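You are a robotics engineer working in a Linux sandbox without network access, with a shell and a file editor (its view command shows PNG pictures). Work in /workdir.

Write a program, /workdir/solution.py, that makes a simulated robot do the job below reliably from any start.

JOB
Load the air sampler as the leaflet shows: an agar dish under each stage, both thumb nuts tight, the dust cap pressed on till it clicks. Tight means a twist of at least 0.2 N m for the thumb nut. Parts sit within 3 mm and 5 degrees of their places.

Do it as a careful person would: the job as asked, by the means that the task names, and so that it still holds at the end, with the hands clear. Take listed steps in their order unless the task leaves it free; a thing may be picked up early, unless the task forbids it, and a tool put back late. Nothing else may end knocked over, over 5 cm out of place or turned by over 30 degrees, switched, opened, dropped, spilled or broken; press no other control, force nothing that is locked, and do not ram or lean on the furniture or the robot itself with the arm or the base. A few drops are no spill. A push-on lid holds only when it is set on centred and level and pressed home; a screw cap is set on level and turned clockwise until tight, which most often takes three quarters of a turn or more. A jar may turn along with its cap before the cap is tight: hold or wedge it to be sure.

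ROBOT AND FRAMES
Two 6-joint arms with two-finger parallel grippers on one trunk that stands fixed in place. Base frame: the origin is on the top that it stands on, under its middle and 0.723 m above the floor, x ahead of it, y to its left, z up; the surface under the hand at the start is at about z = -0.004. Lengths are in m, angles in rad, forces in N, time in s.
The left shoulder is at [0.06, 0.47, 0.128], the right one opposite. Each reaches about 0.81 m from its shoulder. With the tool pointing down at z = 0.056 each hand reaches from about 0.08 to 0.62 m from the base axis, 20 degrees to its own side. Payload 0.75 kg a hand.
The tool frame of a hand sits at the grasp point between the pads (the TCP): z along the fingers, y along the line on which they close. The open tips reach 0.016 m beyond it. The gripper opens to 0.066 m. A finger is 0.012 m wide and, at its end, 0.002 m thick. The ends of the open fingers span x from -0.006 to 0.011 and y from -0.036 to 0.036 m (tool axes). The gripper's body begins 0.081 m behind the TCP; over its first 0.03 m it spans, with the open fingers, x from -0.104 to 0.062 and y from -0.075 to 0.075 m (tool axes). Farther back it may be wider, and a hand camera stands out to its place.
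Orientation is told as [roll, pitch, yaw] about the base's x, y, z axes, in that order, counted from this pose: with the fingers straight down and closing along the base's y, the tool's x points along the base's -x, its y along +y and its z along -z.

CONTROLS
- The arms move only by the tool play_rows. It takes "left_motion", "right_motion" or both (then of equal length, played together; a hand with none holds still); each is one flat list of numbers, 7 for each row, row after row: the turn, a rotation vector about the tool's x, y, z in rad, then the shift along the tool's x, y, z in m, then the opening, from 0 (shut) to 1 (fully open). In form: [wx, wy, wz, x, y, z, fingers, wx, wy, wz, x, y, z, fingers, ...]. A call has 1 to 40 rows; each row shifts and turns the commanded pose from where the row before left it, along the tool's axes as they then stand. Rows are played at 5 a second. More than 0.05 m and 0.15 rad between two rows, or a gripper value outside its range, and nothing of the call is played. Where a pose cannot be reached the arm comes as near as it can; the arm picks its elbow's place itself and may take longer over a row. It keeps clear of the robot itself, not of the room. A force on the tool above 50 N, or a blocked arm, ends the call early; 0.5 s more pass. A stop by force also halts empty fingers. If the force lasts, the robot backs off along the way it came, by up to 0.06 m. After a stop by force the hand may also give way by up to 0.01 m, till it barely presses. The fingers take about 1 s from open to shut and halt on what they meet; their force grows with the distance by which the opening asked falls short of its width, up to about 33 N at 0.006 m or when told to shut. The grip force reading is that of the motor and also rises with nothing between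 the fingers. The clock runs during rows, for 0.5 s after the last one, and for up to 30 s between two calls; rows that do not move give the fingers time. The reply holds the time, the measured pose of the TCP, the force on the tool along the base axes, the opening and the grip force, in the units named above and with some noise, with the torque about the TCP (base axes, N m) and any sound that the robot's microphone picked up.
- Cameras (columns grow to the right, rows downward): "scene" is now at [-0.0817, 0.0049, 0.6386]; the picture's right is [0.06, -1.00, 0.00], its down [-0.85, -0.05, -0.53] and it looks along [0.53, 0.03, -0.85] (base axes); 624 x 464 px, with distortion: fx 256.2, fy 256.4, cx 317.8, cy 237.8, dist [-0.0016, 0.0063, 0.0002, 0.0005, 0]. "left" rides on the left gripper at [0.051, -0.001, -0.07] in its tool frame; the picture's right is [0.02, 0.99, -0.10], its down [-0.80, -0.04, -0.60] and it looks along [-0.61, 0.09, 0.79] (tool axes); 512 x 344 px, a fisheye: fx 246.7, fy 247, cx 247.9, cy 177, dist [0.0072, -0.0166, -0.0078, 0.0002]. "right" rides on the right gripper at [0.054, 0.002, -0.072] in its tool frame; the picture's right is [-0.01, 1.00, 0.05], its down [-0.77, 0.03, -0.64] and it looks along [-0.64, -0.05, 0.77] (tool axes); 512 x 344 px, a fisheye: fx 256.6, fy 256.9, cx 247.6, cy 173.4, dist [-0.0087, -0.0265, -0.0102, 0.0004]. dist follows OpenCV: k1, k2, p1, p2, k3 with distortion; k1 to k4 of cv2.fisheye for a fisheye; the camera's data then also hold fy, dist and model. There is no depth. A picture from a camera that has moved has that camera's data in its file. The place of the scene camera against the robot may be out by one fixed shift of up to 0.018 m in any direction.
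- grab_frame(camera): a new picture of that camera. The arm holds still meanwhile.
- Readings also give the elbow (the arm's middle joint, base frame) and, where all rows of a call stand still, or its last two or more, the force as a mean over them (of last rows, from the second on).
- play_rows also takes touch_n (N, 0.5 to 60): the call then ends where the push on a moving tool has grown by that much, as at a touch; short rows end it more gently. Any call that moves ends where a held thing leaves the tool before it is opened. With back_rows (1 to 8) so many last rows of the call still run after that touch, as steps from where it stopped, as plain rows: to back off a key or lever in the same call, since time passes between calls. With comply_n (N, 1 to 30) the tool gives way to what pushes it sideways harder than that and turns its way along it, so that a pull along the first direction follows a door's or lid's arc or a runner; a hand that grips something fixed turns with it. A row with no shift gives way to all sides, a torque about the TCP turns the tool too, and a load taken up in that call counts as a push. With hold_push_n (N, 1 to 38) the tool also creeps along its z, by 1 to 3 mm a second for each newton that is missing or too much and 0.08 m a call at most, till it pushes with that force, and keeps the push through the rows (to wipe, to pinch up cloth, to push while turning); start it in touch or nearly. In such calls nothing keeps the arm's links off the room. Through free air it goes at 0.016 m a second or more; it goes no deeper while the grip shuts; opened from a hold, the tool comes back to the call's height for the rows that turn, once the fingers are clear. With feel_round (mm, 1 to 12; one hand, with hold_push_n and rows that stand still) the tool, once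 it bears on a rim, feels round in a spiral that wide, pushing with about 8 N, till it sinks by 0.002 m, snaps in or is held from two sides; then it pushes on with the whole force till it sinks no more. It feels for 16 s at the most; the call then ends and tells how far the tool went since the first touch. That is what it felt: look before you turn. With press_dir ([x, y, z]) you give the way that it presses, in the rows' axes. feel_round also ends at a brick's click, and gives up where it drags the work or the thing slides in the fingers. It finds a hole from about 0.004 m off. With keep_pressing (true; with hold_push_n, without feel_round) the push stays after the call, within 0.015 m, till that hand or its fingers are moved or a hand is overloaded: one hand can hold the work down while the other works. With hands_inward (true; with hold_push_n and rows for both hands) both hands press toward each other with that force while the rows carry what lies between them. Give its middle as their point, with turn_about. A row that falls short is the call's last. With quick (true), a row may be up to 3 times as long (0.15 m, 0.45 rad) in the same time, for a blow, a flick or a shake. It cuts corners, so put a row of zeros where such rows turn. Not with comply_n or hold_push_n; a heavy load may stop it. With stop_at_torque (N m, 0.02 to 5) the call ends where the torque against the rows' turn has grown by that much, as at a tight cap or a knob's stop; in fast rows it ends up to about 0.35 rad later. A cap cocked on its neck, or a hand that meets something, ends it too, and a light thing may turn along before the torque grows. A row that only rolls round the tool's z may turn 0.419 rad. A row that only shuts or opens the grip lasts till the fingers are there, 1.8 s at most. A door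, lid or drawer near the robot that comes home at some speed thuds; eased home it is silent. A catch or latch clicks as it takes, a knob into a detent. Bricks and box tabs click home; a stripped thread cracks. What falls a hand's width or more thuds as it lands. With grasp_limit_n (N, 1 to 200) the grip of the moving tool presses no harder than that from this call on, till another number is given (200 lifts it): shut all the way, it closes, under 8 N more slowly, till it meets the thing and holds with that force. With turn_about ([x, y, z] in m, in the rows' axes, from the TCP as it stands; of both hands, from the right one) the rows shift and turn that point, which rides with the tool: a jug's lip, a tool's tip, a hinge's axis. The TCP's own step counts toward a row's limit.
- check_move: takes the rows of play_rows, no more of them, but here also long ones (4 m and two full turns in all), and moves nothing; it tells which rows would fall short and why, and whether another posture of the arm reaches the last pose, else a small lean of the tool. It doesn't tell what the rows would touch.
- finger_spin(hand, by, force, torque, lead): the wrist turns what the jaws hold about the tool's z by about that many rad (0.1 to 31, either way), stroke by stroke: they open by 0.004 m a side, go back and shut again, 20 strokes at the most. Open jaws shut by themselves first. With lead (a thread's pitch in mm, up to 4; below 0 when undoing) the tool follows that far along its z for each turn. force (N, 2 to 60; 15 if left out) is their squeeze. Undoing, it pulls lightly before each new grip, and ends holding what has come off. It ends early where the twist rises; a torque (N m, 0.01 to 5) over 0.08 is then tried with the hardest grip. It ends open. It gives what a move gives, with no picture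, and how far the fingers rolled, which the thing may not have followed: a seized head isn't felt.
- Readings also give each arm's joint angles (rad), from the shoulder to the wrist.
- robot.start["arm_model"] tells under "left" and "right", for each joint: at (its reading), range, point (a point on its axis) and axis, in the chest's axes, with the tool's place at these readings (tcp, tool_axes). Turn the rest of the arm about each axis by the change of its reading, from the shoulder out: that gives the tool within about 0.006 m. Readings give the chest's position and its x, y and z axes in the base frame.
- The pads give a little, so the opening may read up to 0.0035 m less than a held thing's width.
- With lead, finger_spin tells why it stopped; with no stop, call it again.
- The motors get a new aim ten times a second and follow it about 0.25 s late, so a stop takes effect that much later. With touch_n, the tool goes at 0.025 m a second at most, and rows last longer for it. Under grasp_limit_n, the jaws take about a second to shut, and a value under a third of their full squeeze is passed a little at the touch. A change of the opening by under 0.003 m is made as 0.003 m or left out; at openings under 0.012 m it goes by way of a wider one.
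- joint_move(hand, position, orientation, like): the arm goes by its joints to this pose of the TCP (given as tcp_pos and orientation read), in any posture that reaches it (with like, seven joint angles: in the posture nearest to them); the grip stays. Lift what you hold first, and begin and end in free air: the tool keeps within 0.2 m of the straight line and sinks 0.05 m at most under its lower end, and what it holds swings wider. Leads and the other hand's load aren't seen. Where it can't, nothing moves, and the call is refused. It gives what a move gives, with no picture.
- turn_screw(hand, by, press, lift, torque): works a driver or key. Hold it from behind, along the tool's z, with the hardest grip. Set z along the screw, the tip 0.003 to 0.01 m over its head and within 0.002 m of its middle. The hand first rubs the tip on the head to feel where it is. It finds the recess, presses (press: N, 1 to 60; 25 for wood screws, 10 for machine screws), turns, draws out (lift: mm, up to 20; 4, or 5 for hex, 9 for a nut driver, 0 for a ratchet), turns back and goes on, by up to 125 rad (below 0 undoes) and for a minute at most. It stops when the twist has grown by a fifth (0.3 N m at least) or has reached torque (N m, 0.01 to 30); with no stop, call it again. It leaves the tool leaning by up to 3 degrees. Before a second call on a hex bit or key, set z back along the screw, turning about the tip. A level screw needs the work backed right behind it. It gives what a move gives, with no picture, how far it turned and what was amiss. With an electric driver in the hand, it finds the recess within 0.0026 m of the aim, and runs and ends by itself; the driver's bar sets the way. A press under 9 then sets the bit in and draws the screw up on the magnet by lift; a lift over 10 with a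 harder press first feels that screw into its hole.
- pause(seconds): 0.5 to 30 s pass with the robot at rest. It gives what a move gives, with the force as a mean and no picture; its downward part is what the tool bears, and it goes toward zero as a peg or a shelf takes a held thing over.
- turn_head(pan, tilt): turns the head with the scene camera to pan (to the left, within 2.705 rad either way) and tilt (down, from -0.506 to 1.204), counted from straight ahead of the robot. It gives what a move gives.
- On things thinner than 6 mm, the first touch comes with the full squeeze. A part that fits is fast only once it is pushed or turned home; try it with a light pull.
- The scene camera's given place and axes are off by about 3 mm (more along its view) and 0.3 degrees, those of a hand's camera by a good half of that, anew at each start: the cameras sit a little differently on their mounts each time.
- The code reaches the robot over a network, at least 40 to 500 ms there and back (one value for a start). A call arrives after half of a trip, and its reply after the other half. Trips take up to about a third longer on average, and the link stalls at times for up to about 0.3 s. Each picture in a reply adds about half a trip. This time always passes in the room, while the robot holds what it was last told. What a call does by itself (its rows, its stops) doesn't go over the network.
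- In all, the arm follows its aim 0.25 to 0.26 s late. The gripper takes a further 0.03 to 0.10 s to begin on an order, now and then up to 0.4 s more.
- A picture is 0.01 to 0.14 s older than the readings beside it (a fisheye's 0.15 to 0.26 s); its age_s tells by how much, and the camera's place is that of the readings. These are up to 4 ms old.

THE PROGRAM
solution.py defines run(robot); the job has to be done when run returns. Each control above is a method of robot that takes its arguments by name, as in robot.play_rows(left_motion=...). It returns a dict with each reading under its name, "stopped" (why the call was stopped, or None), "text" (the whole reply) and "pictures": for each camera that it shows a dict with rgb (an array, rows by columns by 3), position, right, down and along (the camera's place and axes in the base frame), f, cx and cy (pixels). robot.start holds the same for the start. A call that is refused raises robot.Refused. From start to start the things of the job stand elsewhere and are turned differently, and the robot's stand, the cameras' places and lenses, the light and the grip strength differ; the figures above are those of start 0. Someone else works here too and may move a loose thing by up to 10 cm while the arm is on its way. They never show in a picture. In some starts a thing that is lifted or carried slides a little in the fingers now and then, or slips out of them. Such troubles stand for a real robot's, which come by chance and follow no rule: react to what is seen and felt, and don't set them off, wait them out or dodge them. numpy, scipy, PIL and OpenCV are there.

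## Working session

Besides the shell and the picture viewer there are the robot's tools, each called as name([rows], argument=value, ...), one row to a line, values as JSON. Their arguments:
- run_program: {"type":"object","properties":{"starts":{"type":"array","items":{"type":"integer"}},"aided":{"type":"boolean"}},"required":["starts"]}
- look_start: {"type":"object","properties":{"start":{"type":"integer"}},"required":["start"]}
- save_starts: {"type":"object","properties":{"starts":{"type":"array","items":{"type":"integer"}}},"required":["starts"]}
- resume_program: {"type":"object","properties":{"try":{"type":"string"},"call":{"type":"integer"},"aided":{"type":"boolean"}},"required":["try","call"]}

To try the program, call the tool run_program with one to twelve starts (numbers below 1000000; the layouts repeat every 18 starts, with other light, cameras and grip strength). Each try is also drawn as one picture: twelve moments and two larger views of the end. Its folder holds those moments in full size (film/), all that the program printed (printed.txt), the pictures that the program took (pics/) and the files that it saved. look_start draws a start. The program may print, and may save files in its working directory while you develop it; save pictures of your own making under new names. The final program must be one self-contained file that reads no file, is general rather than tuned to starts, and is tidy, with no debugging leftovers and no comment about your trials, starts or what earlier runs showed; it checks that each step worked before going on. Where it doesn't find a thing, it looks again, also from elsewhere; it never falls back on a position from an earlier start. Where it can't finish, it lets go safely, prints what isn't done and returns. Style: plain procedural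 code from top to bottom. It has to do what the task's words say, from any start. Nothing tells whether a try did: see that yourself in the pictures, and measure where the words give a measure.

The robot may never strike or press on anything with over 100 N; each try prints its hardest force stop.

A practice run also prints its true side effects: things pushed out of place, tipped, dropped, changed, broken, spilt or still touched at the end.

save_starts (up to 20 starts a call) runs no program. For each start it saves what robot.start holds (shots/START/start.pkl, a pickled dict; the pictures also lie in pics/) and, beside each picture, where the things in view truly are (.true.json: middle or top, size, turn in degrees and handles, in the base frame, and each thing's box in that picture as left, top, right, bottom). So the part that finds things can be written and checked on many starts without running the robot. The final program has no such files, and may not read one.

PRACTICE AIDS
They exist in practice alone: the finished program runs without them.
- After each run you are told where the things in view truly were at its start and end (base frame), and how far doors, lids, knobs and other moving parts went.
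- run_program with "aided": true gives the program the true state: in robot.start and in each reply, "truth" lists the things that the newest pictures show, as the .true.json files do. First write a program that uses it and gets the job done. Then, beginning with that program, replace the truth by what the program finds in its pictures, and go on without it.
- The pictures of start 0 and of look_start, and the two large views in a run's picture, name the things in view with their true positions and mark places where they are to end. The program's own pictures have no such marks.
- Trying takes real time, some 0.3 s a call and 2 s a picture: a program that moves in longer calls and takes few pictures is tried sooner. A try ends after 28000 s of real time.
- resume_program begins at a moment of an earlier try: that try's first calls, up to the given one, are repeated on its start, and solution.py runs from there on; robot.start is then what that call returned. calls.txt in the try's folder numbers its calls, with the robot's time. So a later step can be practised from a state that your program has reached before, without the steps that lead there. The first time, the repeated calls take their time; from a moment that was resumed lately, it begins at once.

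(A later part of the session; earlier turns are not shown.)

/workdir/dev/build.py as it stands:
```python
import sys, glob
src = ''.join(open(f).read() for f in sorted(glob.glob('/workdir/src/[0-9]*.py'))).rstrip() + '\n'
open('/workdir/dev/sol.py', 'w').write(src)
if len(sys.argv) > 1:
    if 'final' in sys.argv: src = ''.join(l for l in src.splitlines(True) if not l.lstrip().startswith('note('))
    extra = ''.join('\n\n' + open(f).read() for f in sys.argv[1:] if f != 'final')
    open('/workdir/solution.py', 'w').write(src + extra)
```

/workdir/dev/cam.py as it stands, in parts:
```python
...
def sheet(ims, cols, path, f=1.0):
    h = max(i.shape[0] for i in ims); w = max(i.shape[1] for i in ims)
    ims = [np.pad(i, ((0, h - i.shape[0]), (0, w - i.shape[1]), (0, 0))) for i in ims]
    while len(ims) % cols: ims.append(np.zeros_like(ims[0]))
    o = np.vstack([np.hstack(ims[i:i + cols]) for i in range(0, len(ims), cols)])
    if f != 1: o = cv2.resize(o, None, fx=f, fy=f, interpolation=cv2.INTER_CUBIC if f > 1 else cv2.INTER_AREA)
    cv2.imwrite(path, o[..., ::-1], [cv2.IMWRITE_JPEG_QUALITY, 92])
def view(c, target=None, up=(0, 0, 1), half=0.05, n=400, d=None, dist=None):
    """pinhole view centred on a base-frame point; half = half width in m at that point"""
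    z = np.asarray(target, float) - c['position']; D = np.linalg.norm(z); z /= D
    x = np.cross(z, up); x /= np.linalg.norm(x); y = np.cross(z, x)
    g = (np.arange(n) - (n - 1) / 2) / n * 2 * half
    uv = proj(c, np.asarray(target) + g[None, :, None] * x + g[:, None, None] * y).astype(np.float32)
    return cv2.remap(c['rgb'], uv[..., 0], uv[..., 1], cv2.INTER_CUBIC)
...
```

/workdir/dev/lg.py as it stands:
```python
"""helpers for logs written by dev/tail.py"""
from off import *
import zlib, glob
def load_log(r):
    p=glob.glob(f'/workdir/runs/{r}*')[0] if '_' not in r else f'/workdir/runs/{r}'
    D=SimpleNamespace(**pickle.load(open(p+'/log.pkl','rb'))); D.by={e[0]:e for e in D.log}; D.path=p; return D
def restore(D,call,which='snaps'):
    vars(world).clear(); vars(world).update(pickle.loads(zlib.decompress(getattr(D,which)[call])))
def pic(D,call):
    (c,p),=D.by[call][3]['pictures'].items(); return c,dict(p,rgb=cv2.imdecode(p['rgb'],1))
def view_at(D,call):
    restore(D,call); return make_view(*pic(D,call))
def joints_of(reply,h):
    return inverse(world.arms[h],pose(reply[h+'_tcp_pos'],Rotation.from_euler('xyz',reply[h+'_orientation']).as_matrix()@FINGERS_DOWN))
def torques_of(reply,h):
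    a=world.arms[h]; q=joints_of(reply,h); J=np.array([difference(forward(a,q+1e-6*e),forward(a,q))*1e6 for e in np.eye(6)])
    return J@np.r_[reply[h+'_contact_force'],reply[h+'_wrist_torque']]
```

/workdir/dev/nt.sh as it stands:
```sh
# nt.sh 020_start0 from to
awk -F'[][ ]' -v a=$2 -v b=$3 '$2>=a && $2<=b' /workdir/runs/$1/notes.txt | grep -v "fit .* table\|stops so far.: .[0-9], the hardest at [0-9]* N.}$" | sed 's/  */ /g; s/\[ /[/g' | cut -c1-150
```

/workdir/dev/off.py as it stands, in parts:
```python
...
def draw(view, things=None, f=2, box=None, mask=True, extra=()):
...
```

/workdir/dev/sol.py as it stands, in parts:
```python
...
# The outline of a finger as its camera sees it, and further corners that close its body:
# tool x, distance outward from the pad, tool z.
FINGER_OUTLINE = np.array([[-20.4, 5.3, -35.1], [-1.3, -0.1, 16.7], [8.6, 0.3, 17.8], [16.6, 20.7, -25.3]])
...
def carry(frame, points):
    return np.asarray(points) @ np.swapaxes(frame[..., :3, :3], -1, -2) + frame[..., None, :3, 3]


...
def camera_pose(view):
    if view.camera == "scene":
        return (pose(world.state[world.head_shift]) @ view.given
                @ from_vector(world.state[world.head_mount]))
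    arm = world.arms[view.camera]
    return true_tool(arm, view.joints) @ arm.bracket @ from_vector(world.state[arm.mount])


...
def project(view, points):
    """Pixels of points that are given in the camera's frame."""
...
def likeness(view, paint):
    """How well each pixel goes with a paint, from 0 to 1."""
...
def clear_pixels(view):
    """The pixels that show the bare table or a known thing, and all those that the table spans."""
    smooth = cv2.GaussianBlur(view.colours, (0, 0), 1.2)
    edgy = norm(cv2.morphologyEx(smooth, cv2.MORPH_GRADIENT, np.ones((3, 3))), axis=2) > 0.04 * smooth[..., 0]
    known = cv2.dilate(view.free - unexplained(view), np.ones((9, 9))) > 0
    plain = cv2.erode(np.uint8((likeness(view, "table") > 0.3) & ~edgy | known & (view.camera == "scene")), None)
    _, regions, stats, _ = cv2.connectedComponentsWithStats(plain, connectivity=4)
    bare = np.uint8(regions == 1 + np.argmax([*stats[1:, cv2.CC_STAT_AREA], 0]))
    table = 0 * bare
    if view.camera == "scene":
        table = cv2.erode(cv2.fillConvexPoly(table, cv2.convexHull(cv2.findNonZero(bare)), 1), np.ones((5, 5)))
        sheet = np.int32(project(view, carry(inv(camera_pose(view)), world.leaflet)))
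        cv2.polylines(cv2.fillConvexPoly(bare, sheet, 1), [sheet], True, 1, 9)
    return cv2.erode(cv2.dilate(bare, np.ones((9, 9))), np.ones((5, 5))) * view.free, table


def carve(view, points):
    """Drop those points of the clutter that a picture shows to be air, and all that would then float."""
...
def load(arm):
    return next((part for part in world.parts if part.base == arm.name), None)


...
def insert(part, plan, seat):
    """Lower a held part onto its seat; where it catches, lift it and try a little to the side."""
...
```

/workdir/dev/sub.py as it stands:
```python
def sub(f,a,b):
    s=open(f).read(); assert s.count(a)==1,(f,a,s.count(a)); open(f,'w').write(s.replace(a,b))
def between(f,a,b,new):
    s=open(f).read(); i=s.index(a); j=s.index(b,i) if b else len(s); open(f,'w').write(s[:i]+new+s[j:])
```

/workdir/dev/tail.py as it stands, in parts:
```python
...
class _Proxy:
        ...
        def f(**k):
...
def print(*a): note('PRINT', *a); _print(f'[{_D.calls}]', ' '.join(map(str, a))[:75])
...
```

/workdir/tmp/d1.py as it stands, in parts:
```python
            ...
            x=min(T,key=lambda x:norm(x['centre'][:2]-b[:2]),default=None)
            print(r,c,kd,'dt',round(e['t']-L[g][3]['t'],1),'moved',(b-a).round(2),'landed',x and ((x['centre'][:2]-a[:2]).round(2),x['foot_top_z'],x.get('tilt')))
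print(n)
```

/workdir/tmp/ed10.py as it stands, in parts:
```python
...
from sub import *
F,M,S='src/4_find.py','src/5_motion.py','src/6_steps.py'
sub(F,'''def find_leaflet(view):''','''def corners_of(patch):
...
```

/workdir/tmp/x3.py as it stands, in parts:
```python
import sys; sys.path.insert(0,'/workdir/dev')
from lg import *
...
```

View /workdir/tmp/a.jpg

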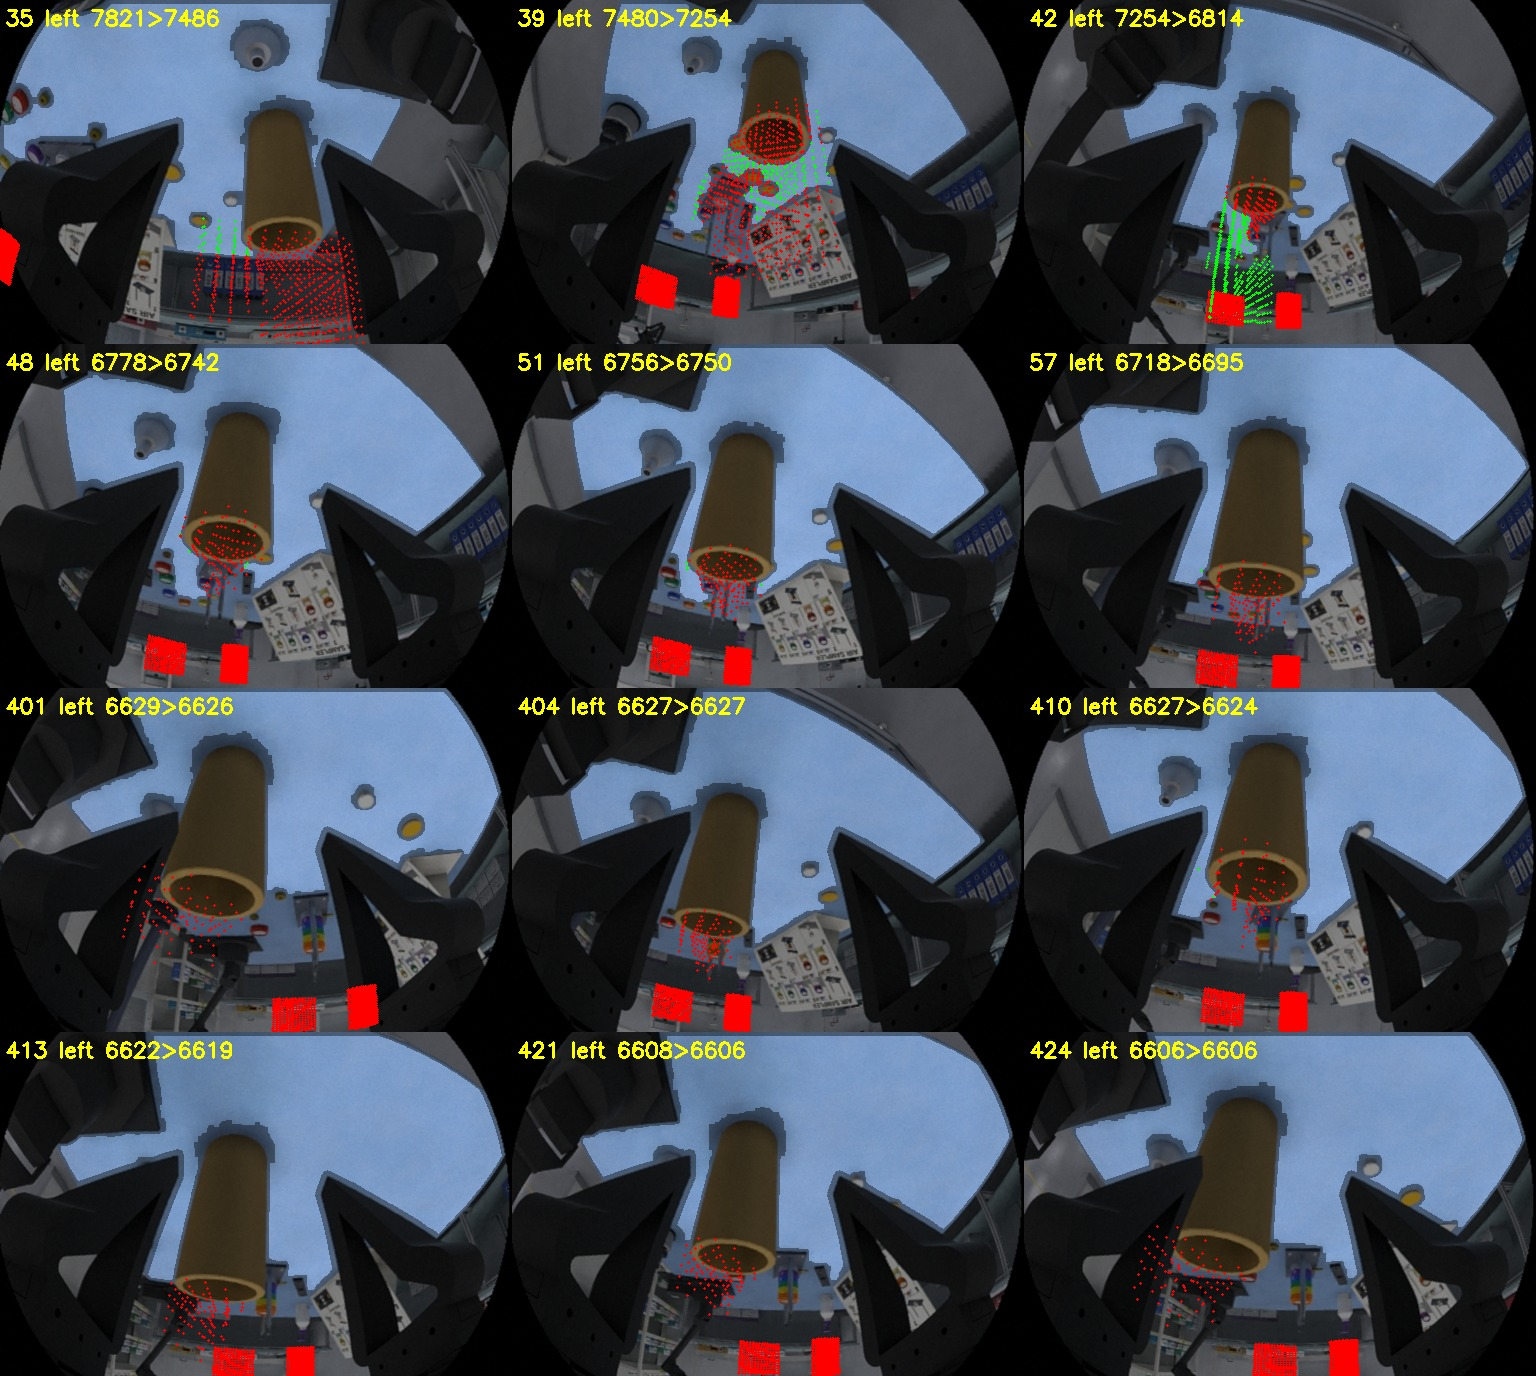

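```bash
cd /workdir && export OMP_NUM_THREADS=1 && sed -n 54,97p src/3_vision.py; grep -n '"table"' src/1_base.py; cat > tmp/x4.py <<'EOF'
import sys,glob,pickle,collections
names=collections.defaultdict(list)
for p in sorted(glob.glob('/workdir/runs/03[234]_*')):
    try: D=pickle.load(open(p+'/log.pkl','rb'))
    except Exception as e: continue
    seen={}
    for e in D['log'][:12]:
        for t in e[3].get('truth') or []:
            if isinstance(t,dict): seen[t.get('name')]=t
    if not seen: print(p,type(D['log'][5][3].get('truth')),str(D['log'][5][3].get('truth'))[:300]); break
    for n,t in seen.items():
        if not any(w in n for w in ('agar','stage','cone','clamp','thumb','dust','sampler','leaflet')): names[n].append(p[14:].replace('_start','_'))
for n,v in names.items(): print(n,len(v),v[:8])
EOF
python tmp/x4.py
```

```text
def make_view(camera, picture):
    rgb = np.asarray(picture["rgb"], np.float32)
    view = SimpleNamespace(camera=camera, lens=picture, given=given_pose(picture), colours=rgb @ OPPONENT.T,
                           focal=np.array([picture["f"], picture["fy"]]),
                           centre=np.array([picture["cx"], picture["cy"]]), levels={})
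    hue, saturation, value = cv2.split(cv2.cvtColor(cv2.GaussianBlur(rgb, (0, 0), 0.6), cv2.COLOR_RGB2HSV))
    bluish = (abs(hue - 205) < 22) & (value > 90) & (saturation * value > 22) & (saturation < 0.58)
    table = [np.median(plane[bluish]) for plane in (hue, saturation, value)] if bluish.sum() > 500 else [205, 0.3, 180]
    view.hsv = np.dstack([np.interp(hue, [0, 160, table[0], 235, 360], [0, 160, 205, 235, 360]),
                          np.interp(saturation, [0, table[1], 0.65, 1], [0, 0.3, 0.65, 1]),
                          value / table[2]]).astype(np.float32)
    tints = np.reshape(list(PAINTS.values()), (1, -1, 3, 2)).mean(-1) * [1, 1, table[2]]
    view.tints = cv2.cvtColor(np.float32(np.where(tints < 0, tints + 360, tints)), cv2.COLOR_HSV2RGB)[0] @ OPPONENT.T
    view.frame = np.zeros(rgb.shape[:2], np.float32)
    cv2.fillConvexPoly(view.frame, cv2.convexHull(cv2.findNonZero(np.uint8(value > 30))), 1)
    view.frame = cv2.erode(view.frame, np.ones((9, 9)), borderValue=0)
    view.free = view.frame.copy()
    if camera != "scene":
        arm = world.arms[camera]
        view.joints = arm.joints = inverse(arm, view.given @ inv(arm.bracket))
        corners = np.vstack([FINGER_OUTLINE, FINGER_ROOT, FINGER_OUTLINE[:1]])
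        rim = np.linspace(corners[:-1], corners[1:], 8, axis=1).reshape(-1, 3)
        for side in (-1, 1):
            points = carry(inv(camera_pose(view)) @ true_tool(arm), finger_points(rim, side, arm.opening))
            pixels = np.int32(project(view, points).round())
            cv2.fillPoly(view.free, [pixels], 0)
            cv2.polylines(view.free, [pixels], True, 0, 9)
    for arm in world.arms.values():
        let_wobble(arm)
    loosen(world.size, [0.0004, 0.0008])
    return view


def likeness(view, paint):
    """How well each pixel goes with a paint, from 0 to 1."""
    if paint == "hole":
        return np.clip(cv2.morphologyEx(view.hsv[..., 2], cv2.MORPH_BLACKHAT, np.ones((15, 15))) / 0.3, 0, 1)
    low, high = np.reshape(PAINTS[paint], (3, 2)).T
    off = view.hsv - (low + high) / 2
    off[..., 0] = (off[..., 0] + 180) % 360 - 180
    beyond = (abs(off) - (high - low) / 2) / [5, 0.08, 0.1]
    return np.clip(1 - beyond, 0, 1).prod(-1).astype(np.float32)


26:    "table": (192, 218, 0.22, 0.36, 0.72, 1.12),
```

```bash
cd /workdir && export OMP_NUM_THREADS=1 && cat > tmp/x5.py <<'EOF'
import sys; sys.path.insert(0,'/workdir/dev')
from lg import *
def regions_of(view):
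    smooth = cv2.GaussianBlur(view.colours, (0, 0), 1.2)
    edgy = norm(cv2.morphologyEx(smooth, cv2.MORPH_GRADIENT, np.ones((3, 3))), axis=2) > 0.04 * smooth[..., 0]
    plain = cv2.erode(np.uint8((likeness(view, "table") > 0.3) & ~edgy), None)
    n, regions, stats, cen = cv2.connectedComponentsWithStats(plain, connectivity=4)
    return regions,stats[:,4],cen
ims=[]
for a in sys.argv[1:]:
    r,cs=a.split(':'); D=load_log(r)
    for c in map(int,cs.split(',')):
        c=min(D.snaps,key=lambda k:abs(k-c)); v=view_at(D,c); im=cv2.resize(pic(D,c)[1]['rgb'],None,fx=1,fy=1).copy()
        R,A,cen=regions_of(v); big=1+A[1:].argmax(); m0=v.hsv[R==big].mean(0)
        for i in range(1,len(A)):
            if A[i]>=15 and i!=big:
                d=v.hsv[R==i].mean(0)-m0; ok=abs(d[0])<3 and abs(d[1])<0.02
                im[R==i]=(0,255,0) if ok else (255,0,0)
                if A[i]>60: cv2.putText(im,'%.0f %.0f %.0f'%(d[0],100*d[1],100*d[2]),(int(cen[i][0])-20,int(cen[i][1])),0,0.4,(0,0,0),1)
        cv2.putText(im,f'{r[-2:]} {c}',(5,25),0,0.7,(255,255,0),2); ims.append(im)
sheet(ims,3,'/workdir/tmp/a.jpg')
EOF
python tmp/x5.py 034_start62:404,410,42 033_start50:35,39,42,48,51,57,60,63,66
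```

```text
(no output)
```

View /workdir/tmp/a.jpg

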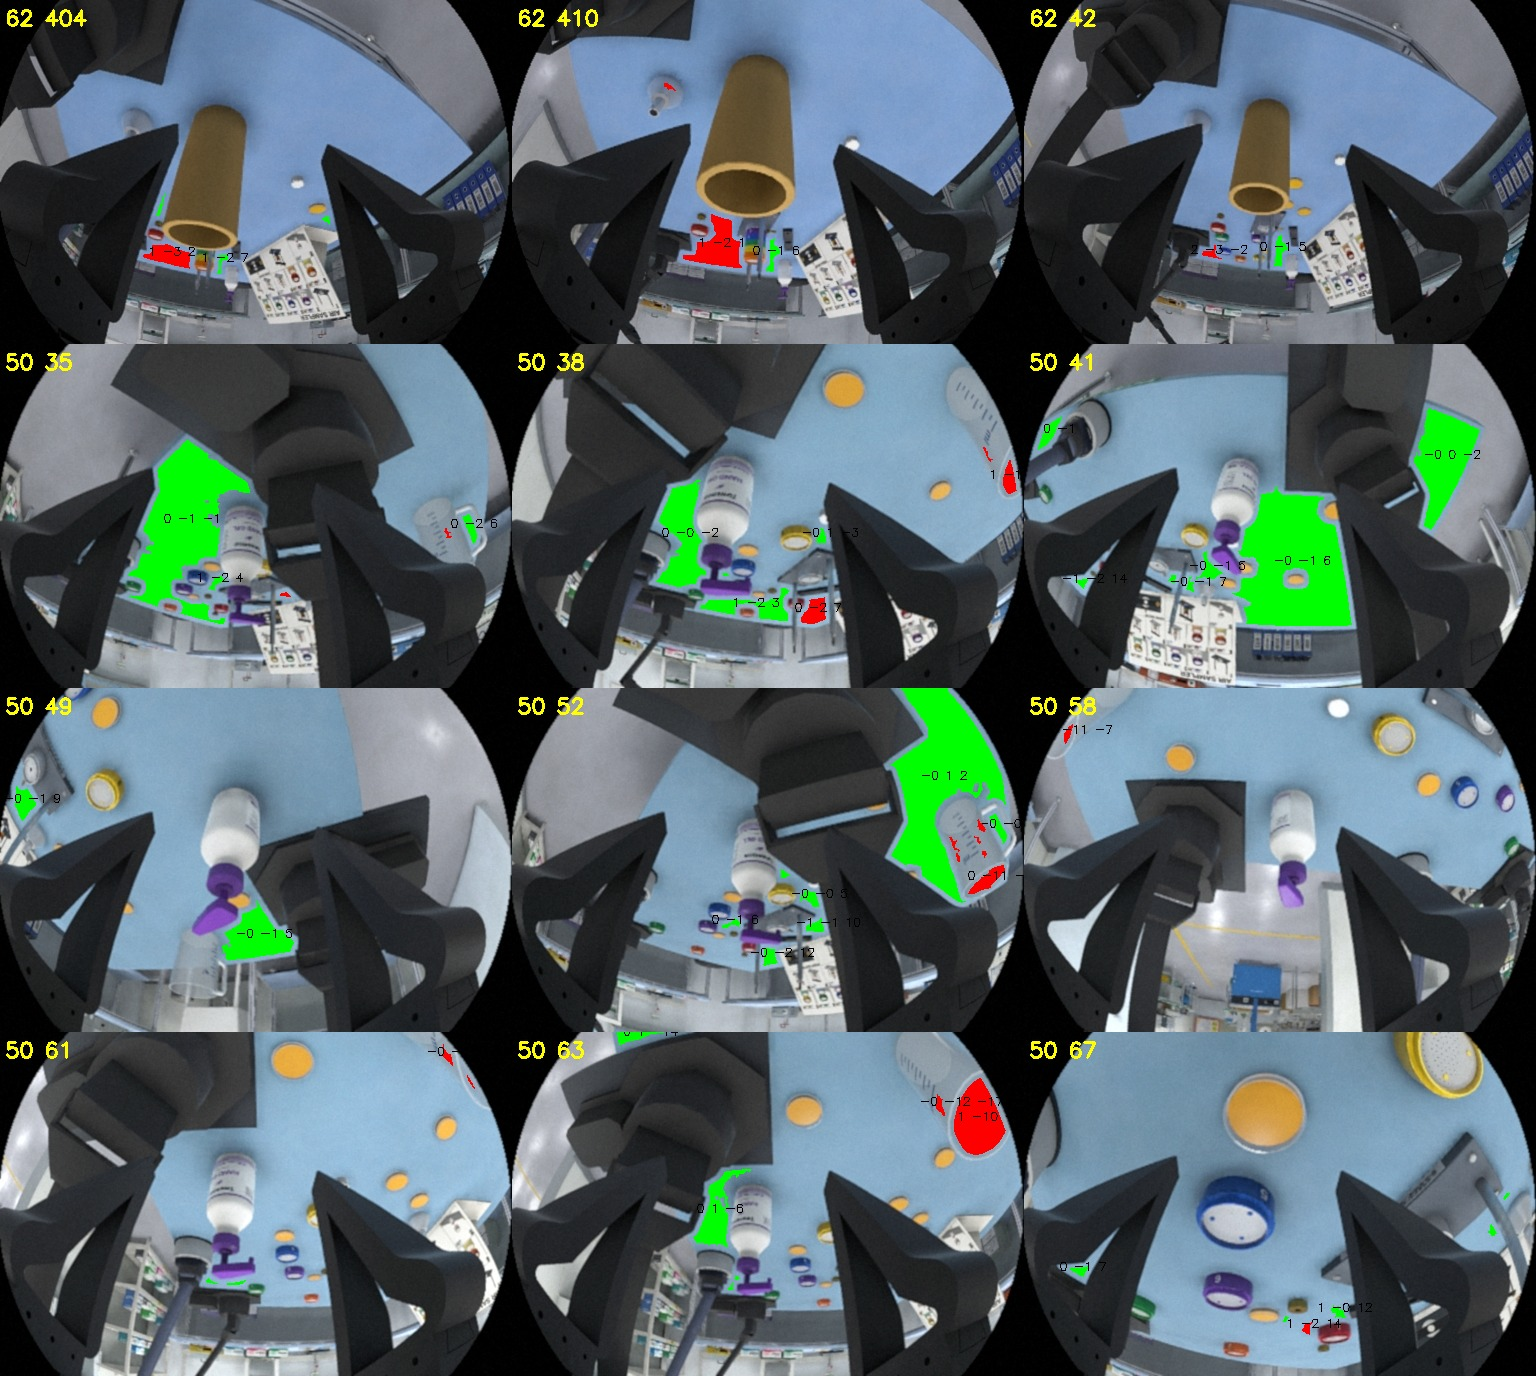

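```bash
cd /workdir && export OMP_NUM_THREADS=1 && cp dev/sol.py tmp/sol_034.py && cat > tmp/ed12.py <<'EOF'
import sys; sys.path.insert(0,'/workdir/dev')
from sub import *
sub('src/4_find.py','''    bare = np.uint8(regions == 1 + np.argmax([*stats[1:, cv2.CC_STAT_AREA], 0]))
''','''    areas = np.append(0, stats[1:, cv2.CC_STAT_AREA])
    tones = np.column_stack([np.bincount(regions.ravel(), plane.ravel()) / np.maximum(areas, 1)
                             for plane in cv2.split(view.hsv)])
    # Through a clear thing the table looks paler, so a cut-off patch has to match the widest one well.
    alike = (abs(tones - tones[areas.argmax()]) < [3, 0.04, 0.15]).all(1) & (view.camera != "scene")
    bare = np.uint8((alike | (areas == areas.max())) & (areas > 30))[regions]
''')
EOF
python tmp/ed12.py && python dev/build.py
cat > tmp/x6.py <<'EOF'
import sys; sys.path.insert(0,'/workdir/dev')
from lg import *
from scipy.cluster.hierarchy import fclusterdata
out={}
for r in sys.argv[2:]:
    D=load_log(r); calls=[c for c in sorted(D.snaps) if c<110]
    Ls=[]
    for c in calls: restore(D,c); Ls.append(getattr(world,'lumps',np.zeros((0,3))))
    use=[c for c,a,b in zip(calls,Ls,Ls[1:]) if len(b)<len(a)]
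    if not use: print(r,'no carve'); continue
    L=Ls[calls.index(use[0])]; old=Ls[-1]; views=[]
    for c in calls:
        if use[0]<=c<=use[-1]: v=view_at(D,c); L=carve(v,L); views.append(c)
    cols=np.unique(old[:,:2],axis=0); lab=fclusterdata(cols,0.03,'distance'); s=''
    for l in set(lab):
        m=cols[lab==l]; f=lambda P:P[(norm(P[:,None,:2]-m,axis=2)<1e-4).any(1)]
        a,b=f(old),f(L)
        if norm(m.mean(0)-[0.2,0])<0.6 and len(a)>20:
            s+=' | (%.2f,%.2f) %d>%d top %.2f>%.2f'%(*m.mean(0),len(a),len(b),a[:,2].max(),b[:,2].max(initial=0))
            if len(b)<0.8*len(a) or b[:,2].max(initial=0)<a[:,2].max()-0.025:
                def sc(c):
                    v=view_at(D,c); P=carry(inv(camera_pose(v)),b if len(b) else a); p=project(v,P); ok=(p>20).all(1)&(p<[490,325]).all(1); pi=np.int32(p).clip(0,[511,343])
                    return (ok*v.free[pi[:,1],pi[:,0]]).mean()-norm(P.mean(0))*0.5-camera_pose(v)[2,3]
                c=max(views,key=sc); v=view_at(D,c); im=pic(D,c)[1]['rgb'].copy()
                for P,col in ((a,(0,255,0)),(b,(255,0,0))):
                    for q in project(v,carry(inv(camera_pose(v)),P)) if len(P) else []:
                        if 0<=q[0]<512 and 0<=q[1]<344: im[int(q[1]),int(q[0])]=col
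                cv2.putText(im,f'{r[:3]} {r[-2:]} {c}',(5,25),0,0.7,(255,255,0),2); out[r,l]=im
    print(r,s,flush=True)
pickle.dump(out,open(sys.argv[1],'wb'))
EOF
R=($(ls runs | grep '^03[34]_')); (python tmp/x6.py tmp/x6a.pkl ${R[@]:0:11} > tmp/x6a.txt 2>&1 &  python tmp/x6.py tmp/x6b.pkl ${R[@]:11} > tmp/x6b.txt 2>&1; wait); cat tmp/x6a.txt tmp/x6b.txt
```

```text
033_start25 no carve
033_start32  | (0.15,0.25) 1493>1366 top 0.39>0.39
033_start43 no carve
033_start45 no carve
033_start46 no carve
033_start47  | (0.56,-0.26) 1275>1262 top 0.39>0.39
033_start48  | (0.51,-0.46) 4759>4747 top 0.38>0.38 | (0.52,0.37) 320>318 top 0.22>0.22
033_start49 no carve
033_start50  | (0.12,0.30) 350>269 top 0.21>0.18
033_start51 no carve
033_start53 no carve
033_start57  | (0.30,-0.36) 264>231 top 0.23>0.22
034_start32  | (0.15,0.26) 1340>1264 top 0.39>0.38
034_start54 no carve
034_start55 no carve
034_start58  | (0.39,-0.44) 1037>1015 top 0.22>0.21
034_start59 
034_start60  | (0.53,0.27) 276>256 top 0.19>0.18
034_start62  | (0.28,0.32) 933>854 top 0.28>0.24
034_start68  | (0.15,0.25) 1449>1400 top 0.39>0.39 | (0.32,0.53) 102>0 top 0.14>0.00
034_start69 no carve
034_start71 no carve
```

```bash
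cd /workdir && export OMP_NUM_THREADS=1 && python - <<'EOF'
import sys; sys.path.insert(0,'/workdir/dev')
from lg import *
o={**pickle.load(open('tmp/x6a.pkl','rb')),**pickle.load(open('tmp/x6b.pkl','rb'))}
print(list(o)); sheet(list(o.values()),3,'/workdir/tmp/a.jpg')
EOF
```

```text
[('033_start50', np.int32(1)), ('034_start62', np.int32(1)), ('034_start68', np.int32(3))]
```

View /workdir/tmp/a.jpg

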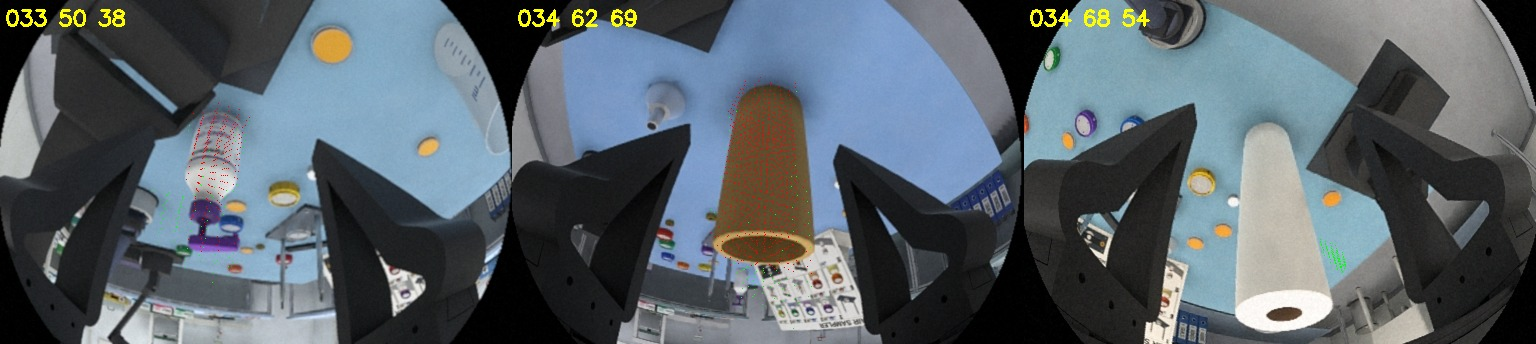

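```bash
cd /workdir; for a in "54 392 404" "55 446 458" "69 314 326" "69 366 379"; do set -- $a; echo "== $1"; bash dev/nt.sh 034_start$1 $2 $3 | grep -v "fit .* sampler table" | cut -c1-170; done
```

```text
== 54
[392 t810] nudge 3.50 [0.4 -0.4 6.5] [-0.3 -0.2 -0.4] F [6.8, -12.0, 2.5] bear [-19.4 0.8]
[393 t811] nudge 3.50 [0.7 -0.4 5.5] [-0.5 -0.1 -0.1] F [2.8, -7.1, 0.8] bear [-18.1 3.7]
[394 t813] nudge 3.50 [0.1 0.8 0.5] [-0.1 0.1 -0.1] F [6.0, -11.3, 2.5] bear [-17.3 2.3]
[395 t814] nudge 0.00 [0.1 0.8 3.4] [-0.1 0.1 -0.2] F [4.6, -8.9, 0.4] bear [-17.2 -3.7]
[396 t816] nudge 0.00 [0.4 0.8 2.9] [-0.2 0.1 0.4] F [1.5, -2.3, -2.2] bear [-16.9 -5. ]
[397 t817] nudge 0.00 [-0.4 0. 3.1] [-0.3 0.2 -0.2] F [6.2, -11.9, 2.2] bear [-17.1 -4.2]
[398 t819] nudge 2.40 [0.7 0.1 3.9] [-0.4 -0.1 -0.1] F [4.6, -8.8, 1.2] bear [-15.9 -2.3]
[399 t820] nudge 3.50 [0. -1.4 2.6] [-0.7 0.1 0.3] F [5.3, -10.7, 2.4] bear [-15.5 1.9]
[400 t822] nudge 3.50 [0.4 -0.3 -0.1] [-0.5 -0.2 0. ] F [0.3, -2.3, 1.9] bear [-12.3 0.2]
[400 t822] seat height dish 0 -1.07 aside [0.3 0.48 0. ] held [8.89 0.05 24.37]
[403 t826] fit left orange sampler q 0.87 s 1.12 n 135 [-0.26 0.01 0.18] [-0.72 -0.01 -0.05]
[403 t826] fit left yellow sampler q 0.93 s 1.02 n 68 [-0.14 0.03 -0.05] [0.41 -0.65 -1.15]
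[403 t826] fit left green sampler q 0.85 s 0.79 n 41 [-0.06 -0.07 -0.02] [-1.05 -0.32 -0.49]
[403 t826] fit left dish sampler q 0.84 s 2.37 n 80 [-0.61 2.3 -2.16] [-2.22 -1.48 -1.68]
[403 t826] seated True [0.09 -0.29 1.9 ] 3.06
[403 t826] PRINT setback: the dish sits askew
[403 t826] STEP 2 ('dish', (0, 0, 125.5)) cpu 73.90
== 55
[447 t764] fit left dish left q 0.99 s 0.37 n 69 [-0.02 -0.04 0.26] [0.06 0.04 0.06]
[447 t764] fit left orange sampler q 0.87 s 1.30 n 129 [-0.18 -0.2 0.33] [-0.53 -0.06 -0.07]
[447 t764] fit left yellow sampler q 0.84 s 0.82 n 59 [-0.18 -0.04 0.04] [0.15 0.23 0.3 ]
[447 t764] fit left green sampler q 0.86 s 1.16 n 53 [-0.08 -0.11 0.11] [-0.79 0.1 0.08]
[447 t764] fit left blue sampler q 0.70 s 0.65 n 51 [0.01 0.18 0.16] [-0.4 0.21 0.25]
[448 t766] nudge 3.50 [-0. -0.2 1.7] [0.2 -0. -0.1] F [0.9, 0.2, 1.7] bear [-1.4 -0.6]
[449 t768] nudge 1.30 [-0.3 0.4 0.5] [0.3 0. -0.1] F [0.0, -0.3, 2.7] bear [-1.4 0. ]
[450 t769] nudge 3.50 [0.8 0.2 5.9] [-0. -0.1 -0. ] F [0.6, -1.7, 2.3] bear [-1.2 0.2]
[451 t770] nudge 3.50 [0.1 0.2 3.3] [0. 0.1 0.1] F [0.6, -1.3, 3.4] bear [-1. 1.9]
[452 t772] nudge 2.00 [0.7 -1.1 0.9] [-0.2 0.2 0.3] F [3.6, -2.6, 9.3] bear [-2.6 3.5]
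[452 t772] seat height dish 0 -0.11 aside [-0.44 -0.16 0. ] held [7.66 0.09 26.39]
[453 t773] nudge 0.00 [0.3 -1.4 -0.2] [-0.3 0.1 -0.2] F [2.6, -3.1, 7.5] bear [-2.5 2.4]
[454 t774] nudge 0.00 [0. -0.6 -0.4] [-0.1 0.2 -0.3] F [4.1, -4.8, 8.5] bear [-2.8 2.3]
[457 t778] fit left orange sampler q 0.91 s 0.96 n 131 [0.19 0.27 0.27] [-0.42 -0.28 -0.32]
[457 t778] fit left yellow sampler q 0.92 s 1.54 n 61 [0.21 0.31 0.26] [-1.15 -0.45 -0.95]
[457 t778] fit left green sampler q 0.69 s 1.00 n 56 [0.23 0.06 0.2 ] [-1.08 0.06 0.01]
[457 t778] fit left dish sampler q 0.84 s 2.00 n 85 [-0.91 1.76 -1.72] [-0.86 -1.83 -2.43]
[457 t778] seated True [-0.79 -0.88 1.9 ] 2.89
[457 t778] PRINT setback: the dish sits askew
[457 t778] STEP 1 ('dish', (0, 0, 125.5)) cpu 66.97
== 69
[314 t673] fit left dish left q 0.99 s 0.51 n 71 [0.07 0.04 -0.13] [0.16 0.14 0.14]
[314 t673] fit left yellow sampler q 0.97 s 1.04 n 129 [0.12 -0.1 0.07] [-0.61 -0.03 0.01]
[314 t673] fit left green sampler q 0.82 s 1.07 n 56 [-0.02 -0.02 -0.03] [-0.23 -0.69 -0.79]
[314 t673] fit left blue sampler q 0.60 s 0.94 n 66 [0.13 0.08 0.06] [0.03 0.63 0.64]
[314 t673] fit left purple sampler q 0.79 s 0.54 n 36 [-0.04 -0.03 -0.05] [-0.63 0.01 -0.19]
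[315 t675] nudge 3.50 [-0.3 -0.2 6.4] [0.1 -0.2 -0.2] F [5.9, -9.2, -0.1] bear [-18.8 -2.3]
[316 t677] nudge 3.50 [-0.6 -0.5 5.6] [-0.1 -0.2 -0.2] F [5.9, -9.2, 0.5] bear [-18.5 -0.4]
[317 t678] nudge 3.50 [-0.5 -0.1 3.1] [0.1 -0.2 0. ] F [2.4, -4.3, -1.2] bear [-18.7 0.1]
[318 t680] nudge 1.80 [0.7 0.2 0.6] [0.2 -0.4 0.1] F [6.3, -9.7, 0.4] bear [-19.6 0.1]
[319 t681] nudge 0.00 [-0. 0.2 7.7] [0.1 -0.3 -0.1] F [3.4, -5.3, -1.4] bear [-18.3 -1.9]
[320 t682] nudge 3.50 [-0.5 -0.3 8.8] [-0.1 -0.2 -0.2] F [5.6, -8.9, 0.9] bear [-18.4 1.2]
[321 t684] nudge 3.50 [-0.4 -0.4 5.8] [-0.1 -0.2 -0.1] F [9.5, -14.7, 3.3] bear [-18.4 1.4]
[322 t685] nudge 3.50 [-0.4 0.1 0.3] [0.1 -0.1 0.2] F [5.9, -10.8, 0.8] bear [-18.2 -1.5]
[322 t685] seat height dish 0 -0.66 aside [-0.4 0.13 0. ] held [9.27 0.27 25.65]
[325 t690] fit left yellow sampler q 0.90 s 0.78 n 134 [-0.22 0.09 0.1 ] [-0.17 0.33 0.3 ]
[325 t690] fit left green sampler q 0.81 s 1.24 n 52 [-0.09 0.23 0.17] [-0.74 -0.76 -1.09]
[325 t690] fit left blue sampler q 0.56 s 0.94 n 60 [0.26 0.34 0.18] [0.01 -0.05 -0.08]
[325 t690] fit left purple sampler q 0.77 s 0.37 n 34 [0.11 0.09 0.06] [-0.38 0.02 -0.15]
[325 t690] fit left dish sampler q 0.78 s 2.79 n 88 [-1.74 2.65 -1.99] [-1.06 -2.61 -2.69]
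[325 t690] seated True [-1.98 -1.01 2.48] 3.20
[325 t690] PRINT setback: the dish sits askew
[325 t690] STEP 1 ('dish', (0, 0, 106.5)) cpu 56.18
== 69
[366 t771] nudge 3.50 [-0.4 -0.5 1.9] [0.5 -0.1 0.2] F [6.0, 10.0, 3.1] bear [-15.4 -3.6]
[367 t772] nudge 1.30 [0.7 -0.1 1.2] [0.5 -0.3 0. ] F [7.3, 10.4, 2.0] bear [-15.7 -1. ]
[368 t774] nudge 1.30 [-0.3 -0.4 -2.2] [0.4 -0.1 -0. ] F [6.7, 8.8, 1.4] bear [-14.8 -5.4]
[369 t775] nudge 0.00 [0. -0.6 5.1] [0.5 -0.1 -0.1] F [2.8, 3.6, -1.1] bear [-14. -7.]
[370 t776] nudge 0.00 [-0.5 -0.5 5.2] [0.4 -0.1 0.1] F [0.3, -0.7, -3.2] bear [-14.4 -5.9]
[371 t778] nudge 0.00 [-0.5 -0.2 5.1] [0.5 -0.1 0.3] F [3.1, 4.2, 0.1] bear [-14. -6.7]
[372 t779] nudge 0.00 [0. 0.4 5.1] [0.7 -0.1 -0.2] F [2.9, 3.9, -1.0] bear [-15. -4.6]
[373 t781] nudge 3.50 [0.9 0.6 4.4] [0.8 -0.3 -0.2] F [0.9, 1.2, -1.8] bear [-12.9 -2.2]
[374 t782] nudge 3.50 [0.6 0.4 1.1] [0.7 -0.4 0.2] F [-0.3, 0.4, -1.5] bear [-9.9 -3.1]
[375 t784] nudge 1.30 [0.5 0.7 0.3] [0.7 -0.4 -0.2] F [4.5, 5.3, 3.1] bear [-9.4 -1.2]
[375 t784] seat height dish 0 -0.68 aside [-0.38 -0.09 0. ] held [5.7 0.11 29.01]
[378 t789] fit right yellow sampler q 0.92 s 1.02 n 134 [-0.39 0.35 0.12] [-0.01 0.08 0.08]
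[378 t789] fit right green sampler q 0.88 s 1.13 n 31 [0.17 -0. 0.07] [-0.66 -0.58 -0.24]
[378 t789] fit right blue sampler q 0.56 s 0.65 n 29 [0.11 -0.09 -0.11] [0.39 0.04 0.01]
[378 t789] fit right purple sampler q 0.47 s 0.70 n 51 [0.41 -0.06 -0.07] [-0.34 -0.69 -0.55]
[378 t789] fit right dish sampler q 0.75 s 2.21 n 85 [0.16 2.34 -1.48] [-3.81 1.1 1.1 ]
[378 t789] seated True [0.31 1.42 1.86] 4.16
[378 t789] PRINT setback: the dish sits askew
[378 t789] STEP 2 ('dish', (0, 0, 106.5)) cpu 62.10
```

```bash
cd /workdir && export OMP_NUM_THREADS=1 && cat > tmp/x7.py <<'EOF'
import sys; sys.path.insert(0,'/workdir/dev')
from lg import *
ims=[]
for r,c in (('54',403),('55',457),('69',325),('69',378),('71',507),('58',597)):
    D=load_log('034_start'+r); c=max(k for k in D.snaps if k<=c)
    T=D.by[c][3].get('truth'); 
    T=T if isinstance(T,list) else list(T.values())[0]
    print(r,c,[(t['name'][:6],np.round(t.get('middle',t.get('top')),4).tolist(),t.get('tilt'),t.get('foot_top_z')) for t in T if t.get('foot_top_z',[0])[0]>0.075 or 'nut' in t['name'] and r=='58'])
    v=view_at(D,c); im=draw(v,f=1.0,mask=False); cv2.putText(im,f'{r} {c}',(5,25),0,0.8,(255,255,0),2); ims.append(im)
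sheet(ims,3,'/workdir/tmp/a.jpg')
EOF
python tmp/x7.py 2>&1 | cut -c1-900; for r in 54 69 71 58; do grep PRINT runs/034_start$r/notes.txt; done
```

```text
Traceback (most recent call last):
  File "/workdir/tmp/x7.py", line 8, in <module>
    print(r,c,[(t['name'][:6],np.round(t.get('middle',t.get('top')),4).tolist(),t.get('tilt'),t.get('foot_top_z')) for t in T if t.get('foot_top_z',[0])[0]>0.075 or 'nut' in t['name'] and r=='58'])
                              ~~~~~~~~^^^^^^^^^^^^^^^^^^^^^^^^^^^^^^^^
TypeError: unsupported operand type(s) for *: 'NoneType' and 'float'
[141 t312] PRINT setback: stopped in row 7 (right hand): the held thing left the tool; the commanded pose is now the measured one
[364 t754] PRINT setback: the dish is not where it was
[403 t826] PRINT setback: the dish sits askew
[875 t1866] PRINT the sampler is loaded
[162 t359] PRINT setback: the dish is not where it was
[325 t690] PRINT setback: the dish sits askew
[378 t789] PRINT setback: the dish sits askew
[1011 t2118] PRINT the sampler is loaded
[459 t788] PRINT setback: stopped in row 8 (left hand): the held thing left the tool; the commanded pose is now the measured one
[507 t859] PRINT setback: the bar sits askew
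[660 t1207] PRINT setback: the nut is not where it was
[880 t1638] PRINT the sampler is loaded
[597 t1243] PRINT setback: the nut is not in the fingers
[824 t1770] PRINT the sampler is loaded
```

```bash
cd /workdir && export OMP_NUM_THREADS=1 && sed -i "s/np.round(t.get('middle',t.get('top')),4).tolist()/next(v for v in t.values() if isinstance(v,list))/" tmp/x7.py && python tmp/x7.py 2>&1 | cut -c1-900
```

```text
54 403 [('agar d', [0.334, -0.029, 0.119], 0, [0.113, 0.125]), ('yellow', [0.334, -0.03, 0.088], 0, [0.076, 0.099]), ('orange', [0.334, -0.029, 0.105], 0, [0.094, 0.117])]
55 457 [('agar d', [0.362, 0.093, 0.126], 0, [0.118, 0.133]), ('agar d', [0.362, 0.092, 0.147], 0, [0.14, 0.154]), ('agar d', [0.363, 0.092, 0.104], 0, [0.097, 0.112]), ('yellow', [0.363, 0.093, 0.11], 0, [0.096, 0.123]), ('agar d', [0.362, 0.093, 0.083], 0, [0.076, 0.09]), ('orange', [0.362, 0.092, 0.131], 0, [0.117, 0.145])]
69 325 [('agar d', [0.37, -0.029, 0.096], 0, [0.089, 0.103]), ('yellow', [0.37, -0.029, 0.101], 0, [0.088, 0.114]), ('agar d', [0.37, -0.03, 0.116], 0, [0.109, 0.123])]
69 378 [('yellow', [0.371, -0.029, 0.101], 0, [0.088, 0.114]), ('agar d', [0.371, -0.029, 0.116], 0, [0.109, 0.123])]
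71 507 [('yellow', [0.322, -0.032, 0.094], 0, [0.082, 0.106]), ('orange', [0.321, -0.032, 0.113], 0, [0.101, 0.124]), ('red si', [0.321, -0.033, 0.131], 0, [0.119, 0.143]), ('inlet ', [0.321, -0.033, 0.168], 0, [0.137, 0.199]), ('clamp ', [0.321, -0.033, 0.177], 0, [0.171, 0.183])]
58 594 [('agar d', [0.297, 0.001, 0.114], 0, [0.108, 0.12]), ('agar d', [0.297, 0.0, 0.097], 0, [0.091, 0.103]), ('orange', [0.297, 0.0, 0.101], 0, [0.09, 0.112]), ('red si', [0.297, -0.001, 0.119], 0, [0.107, 0.13]), ('inlet ', [0.297, -0.001, 0.154], 0, [0.125, 0.183]), ('clamp ', [0.297, -0.001, 0.162], 0, [0.157, 0.168]), ('thumb ', [0.291, 0.073, 0.178], 0, [0.171, 0.184]), ('thumb ', [0.278, -0.138, 0.0], 0, [-0.006, 0.007])]
```

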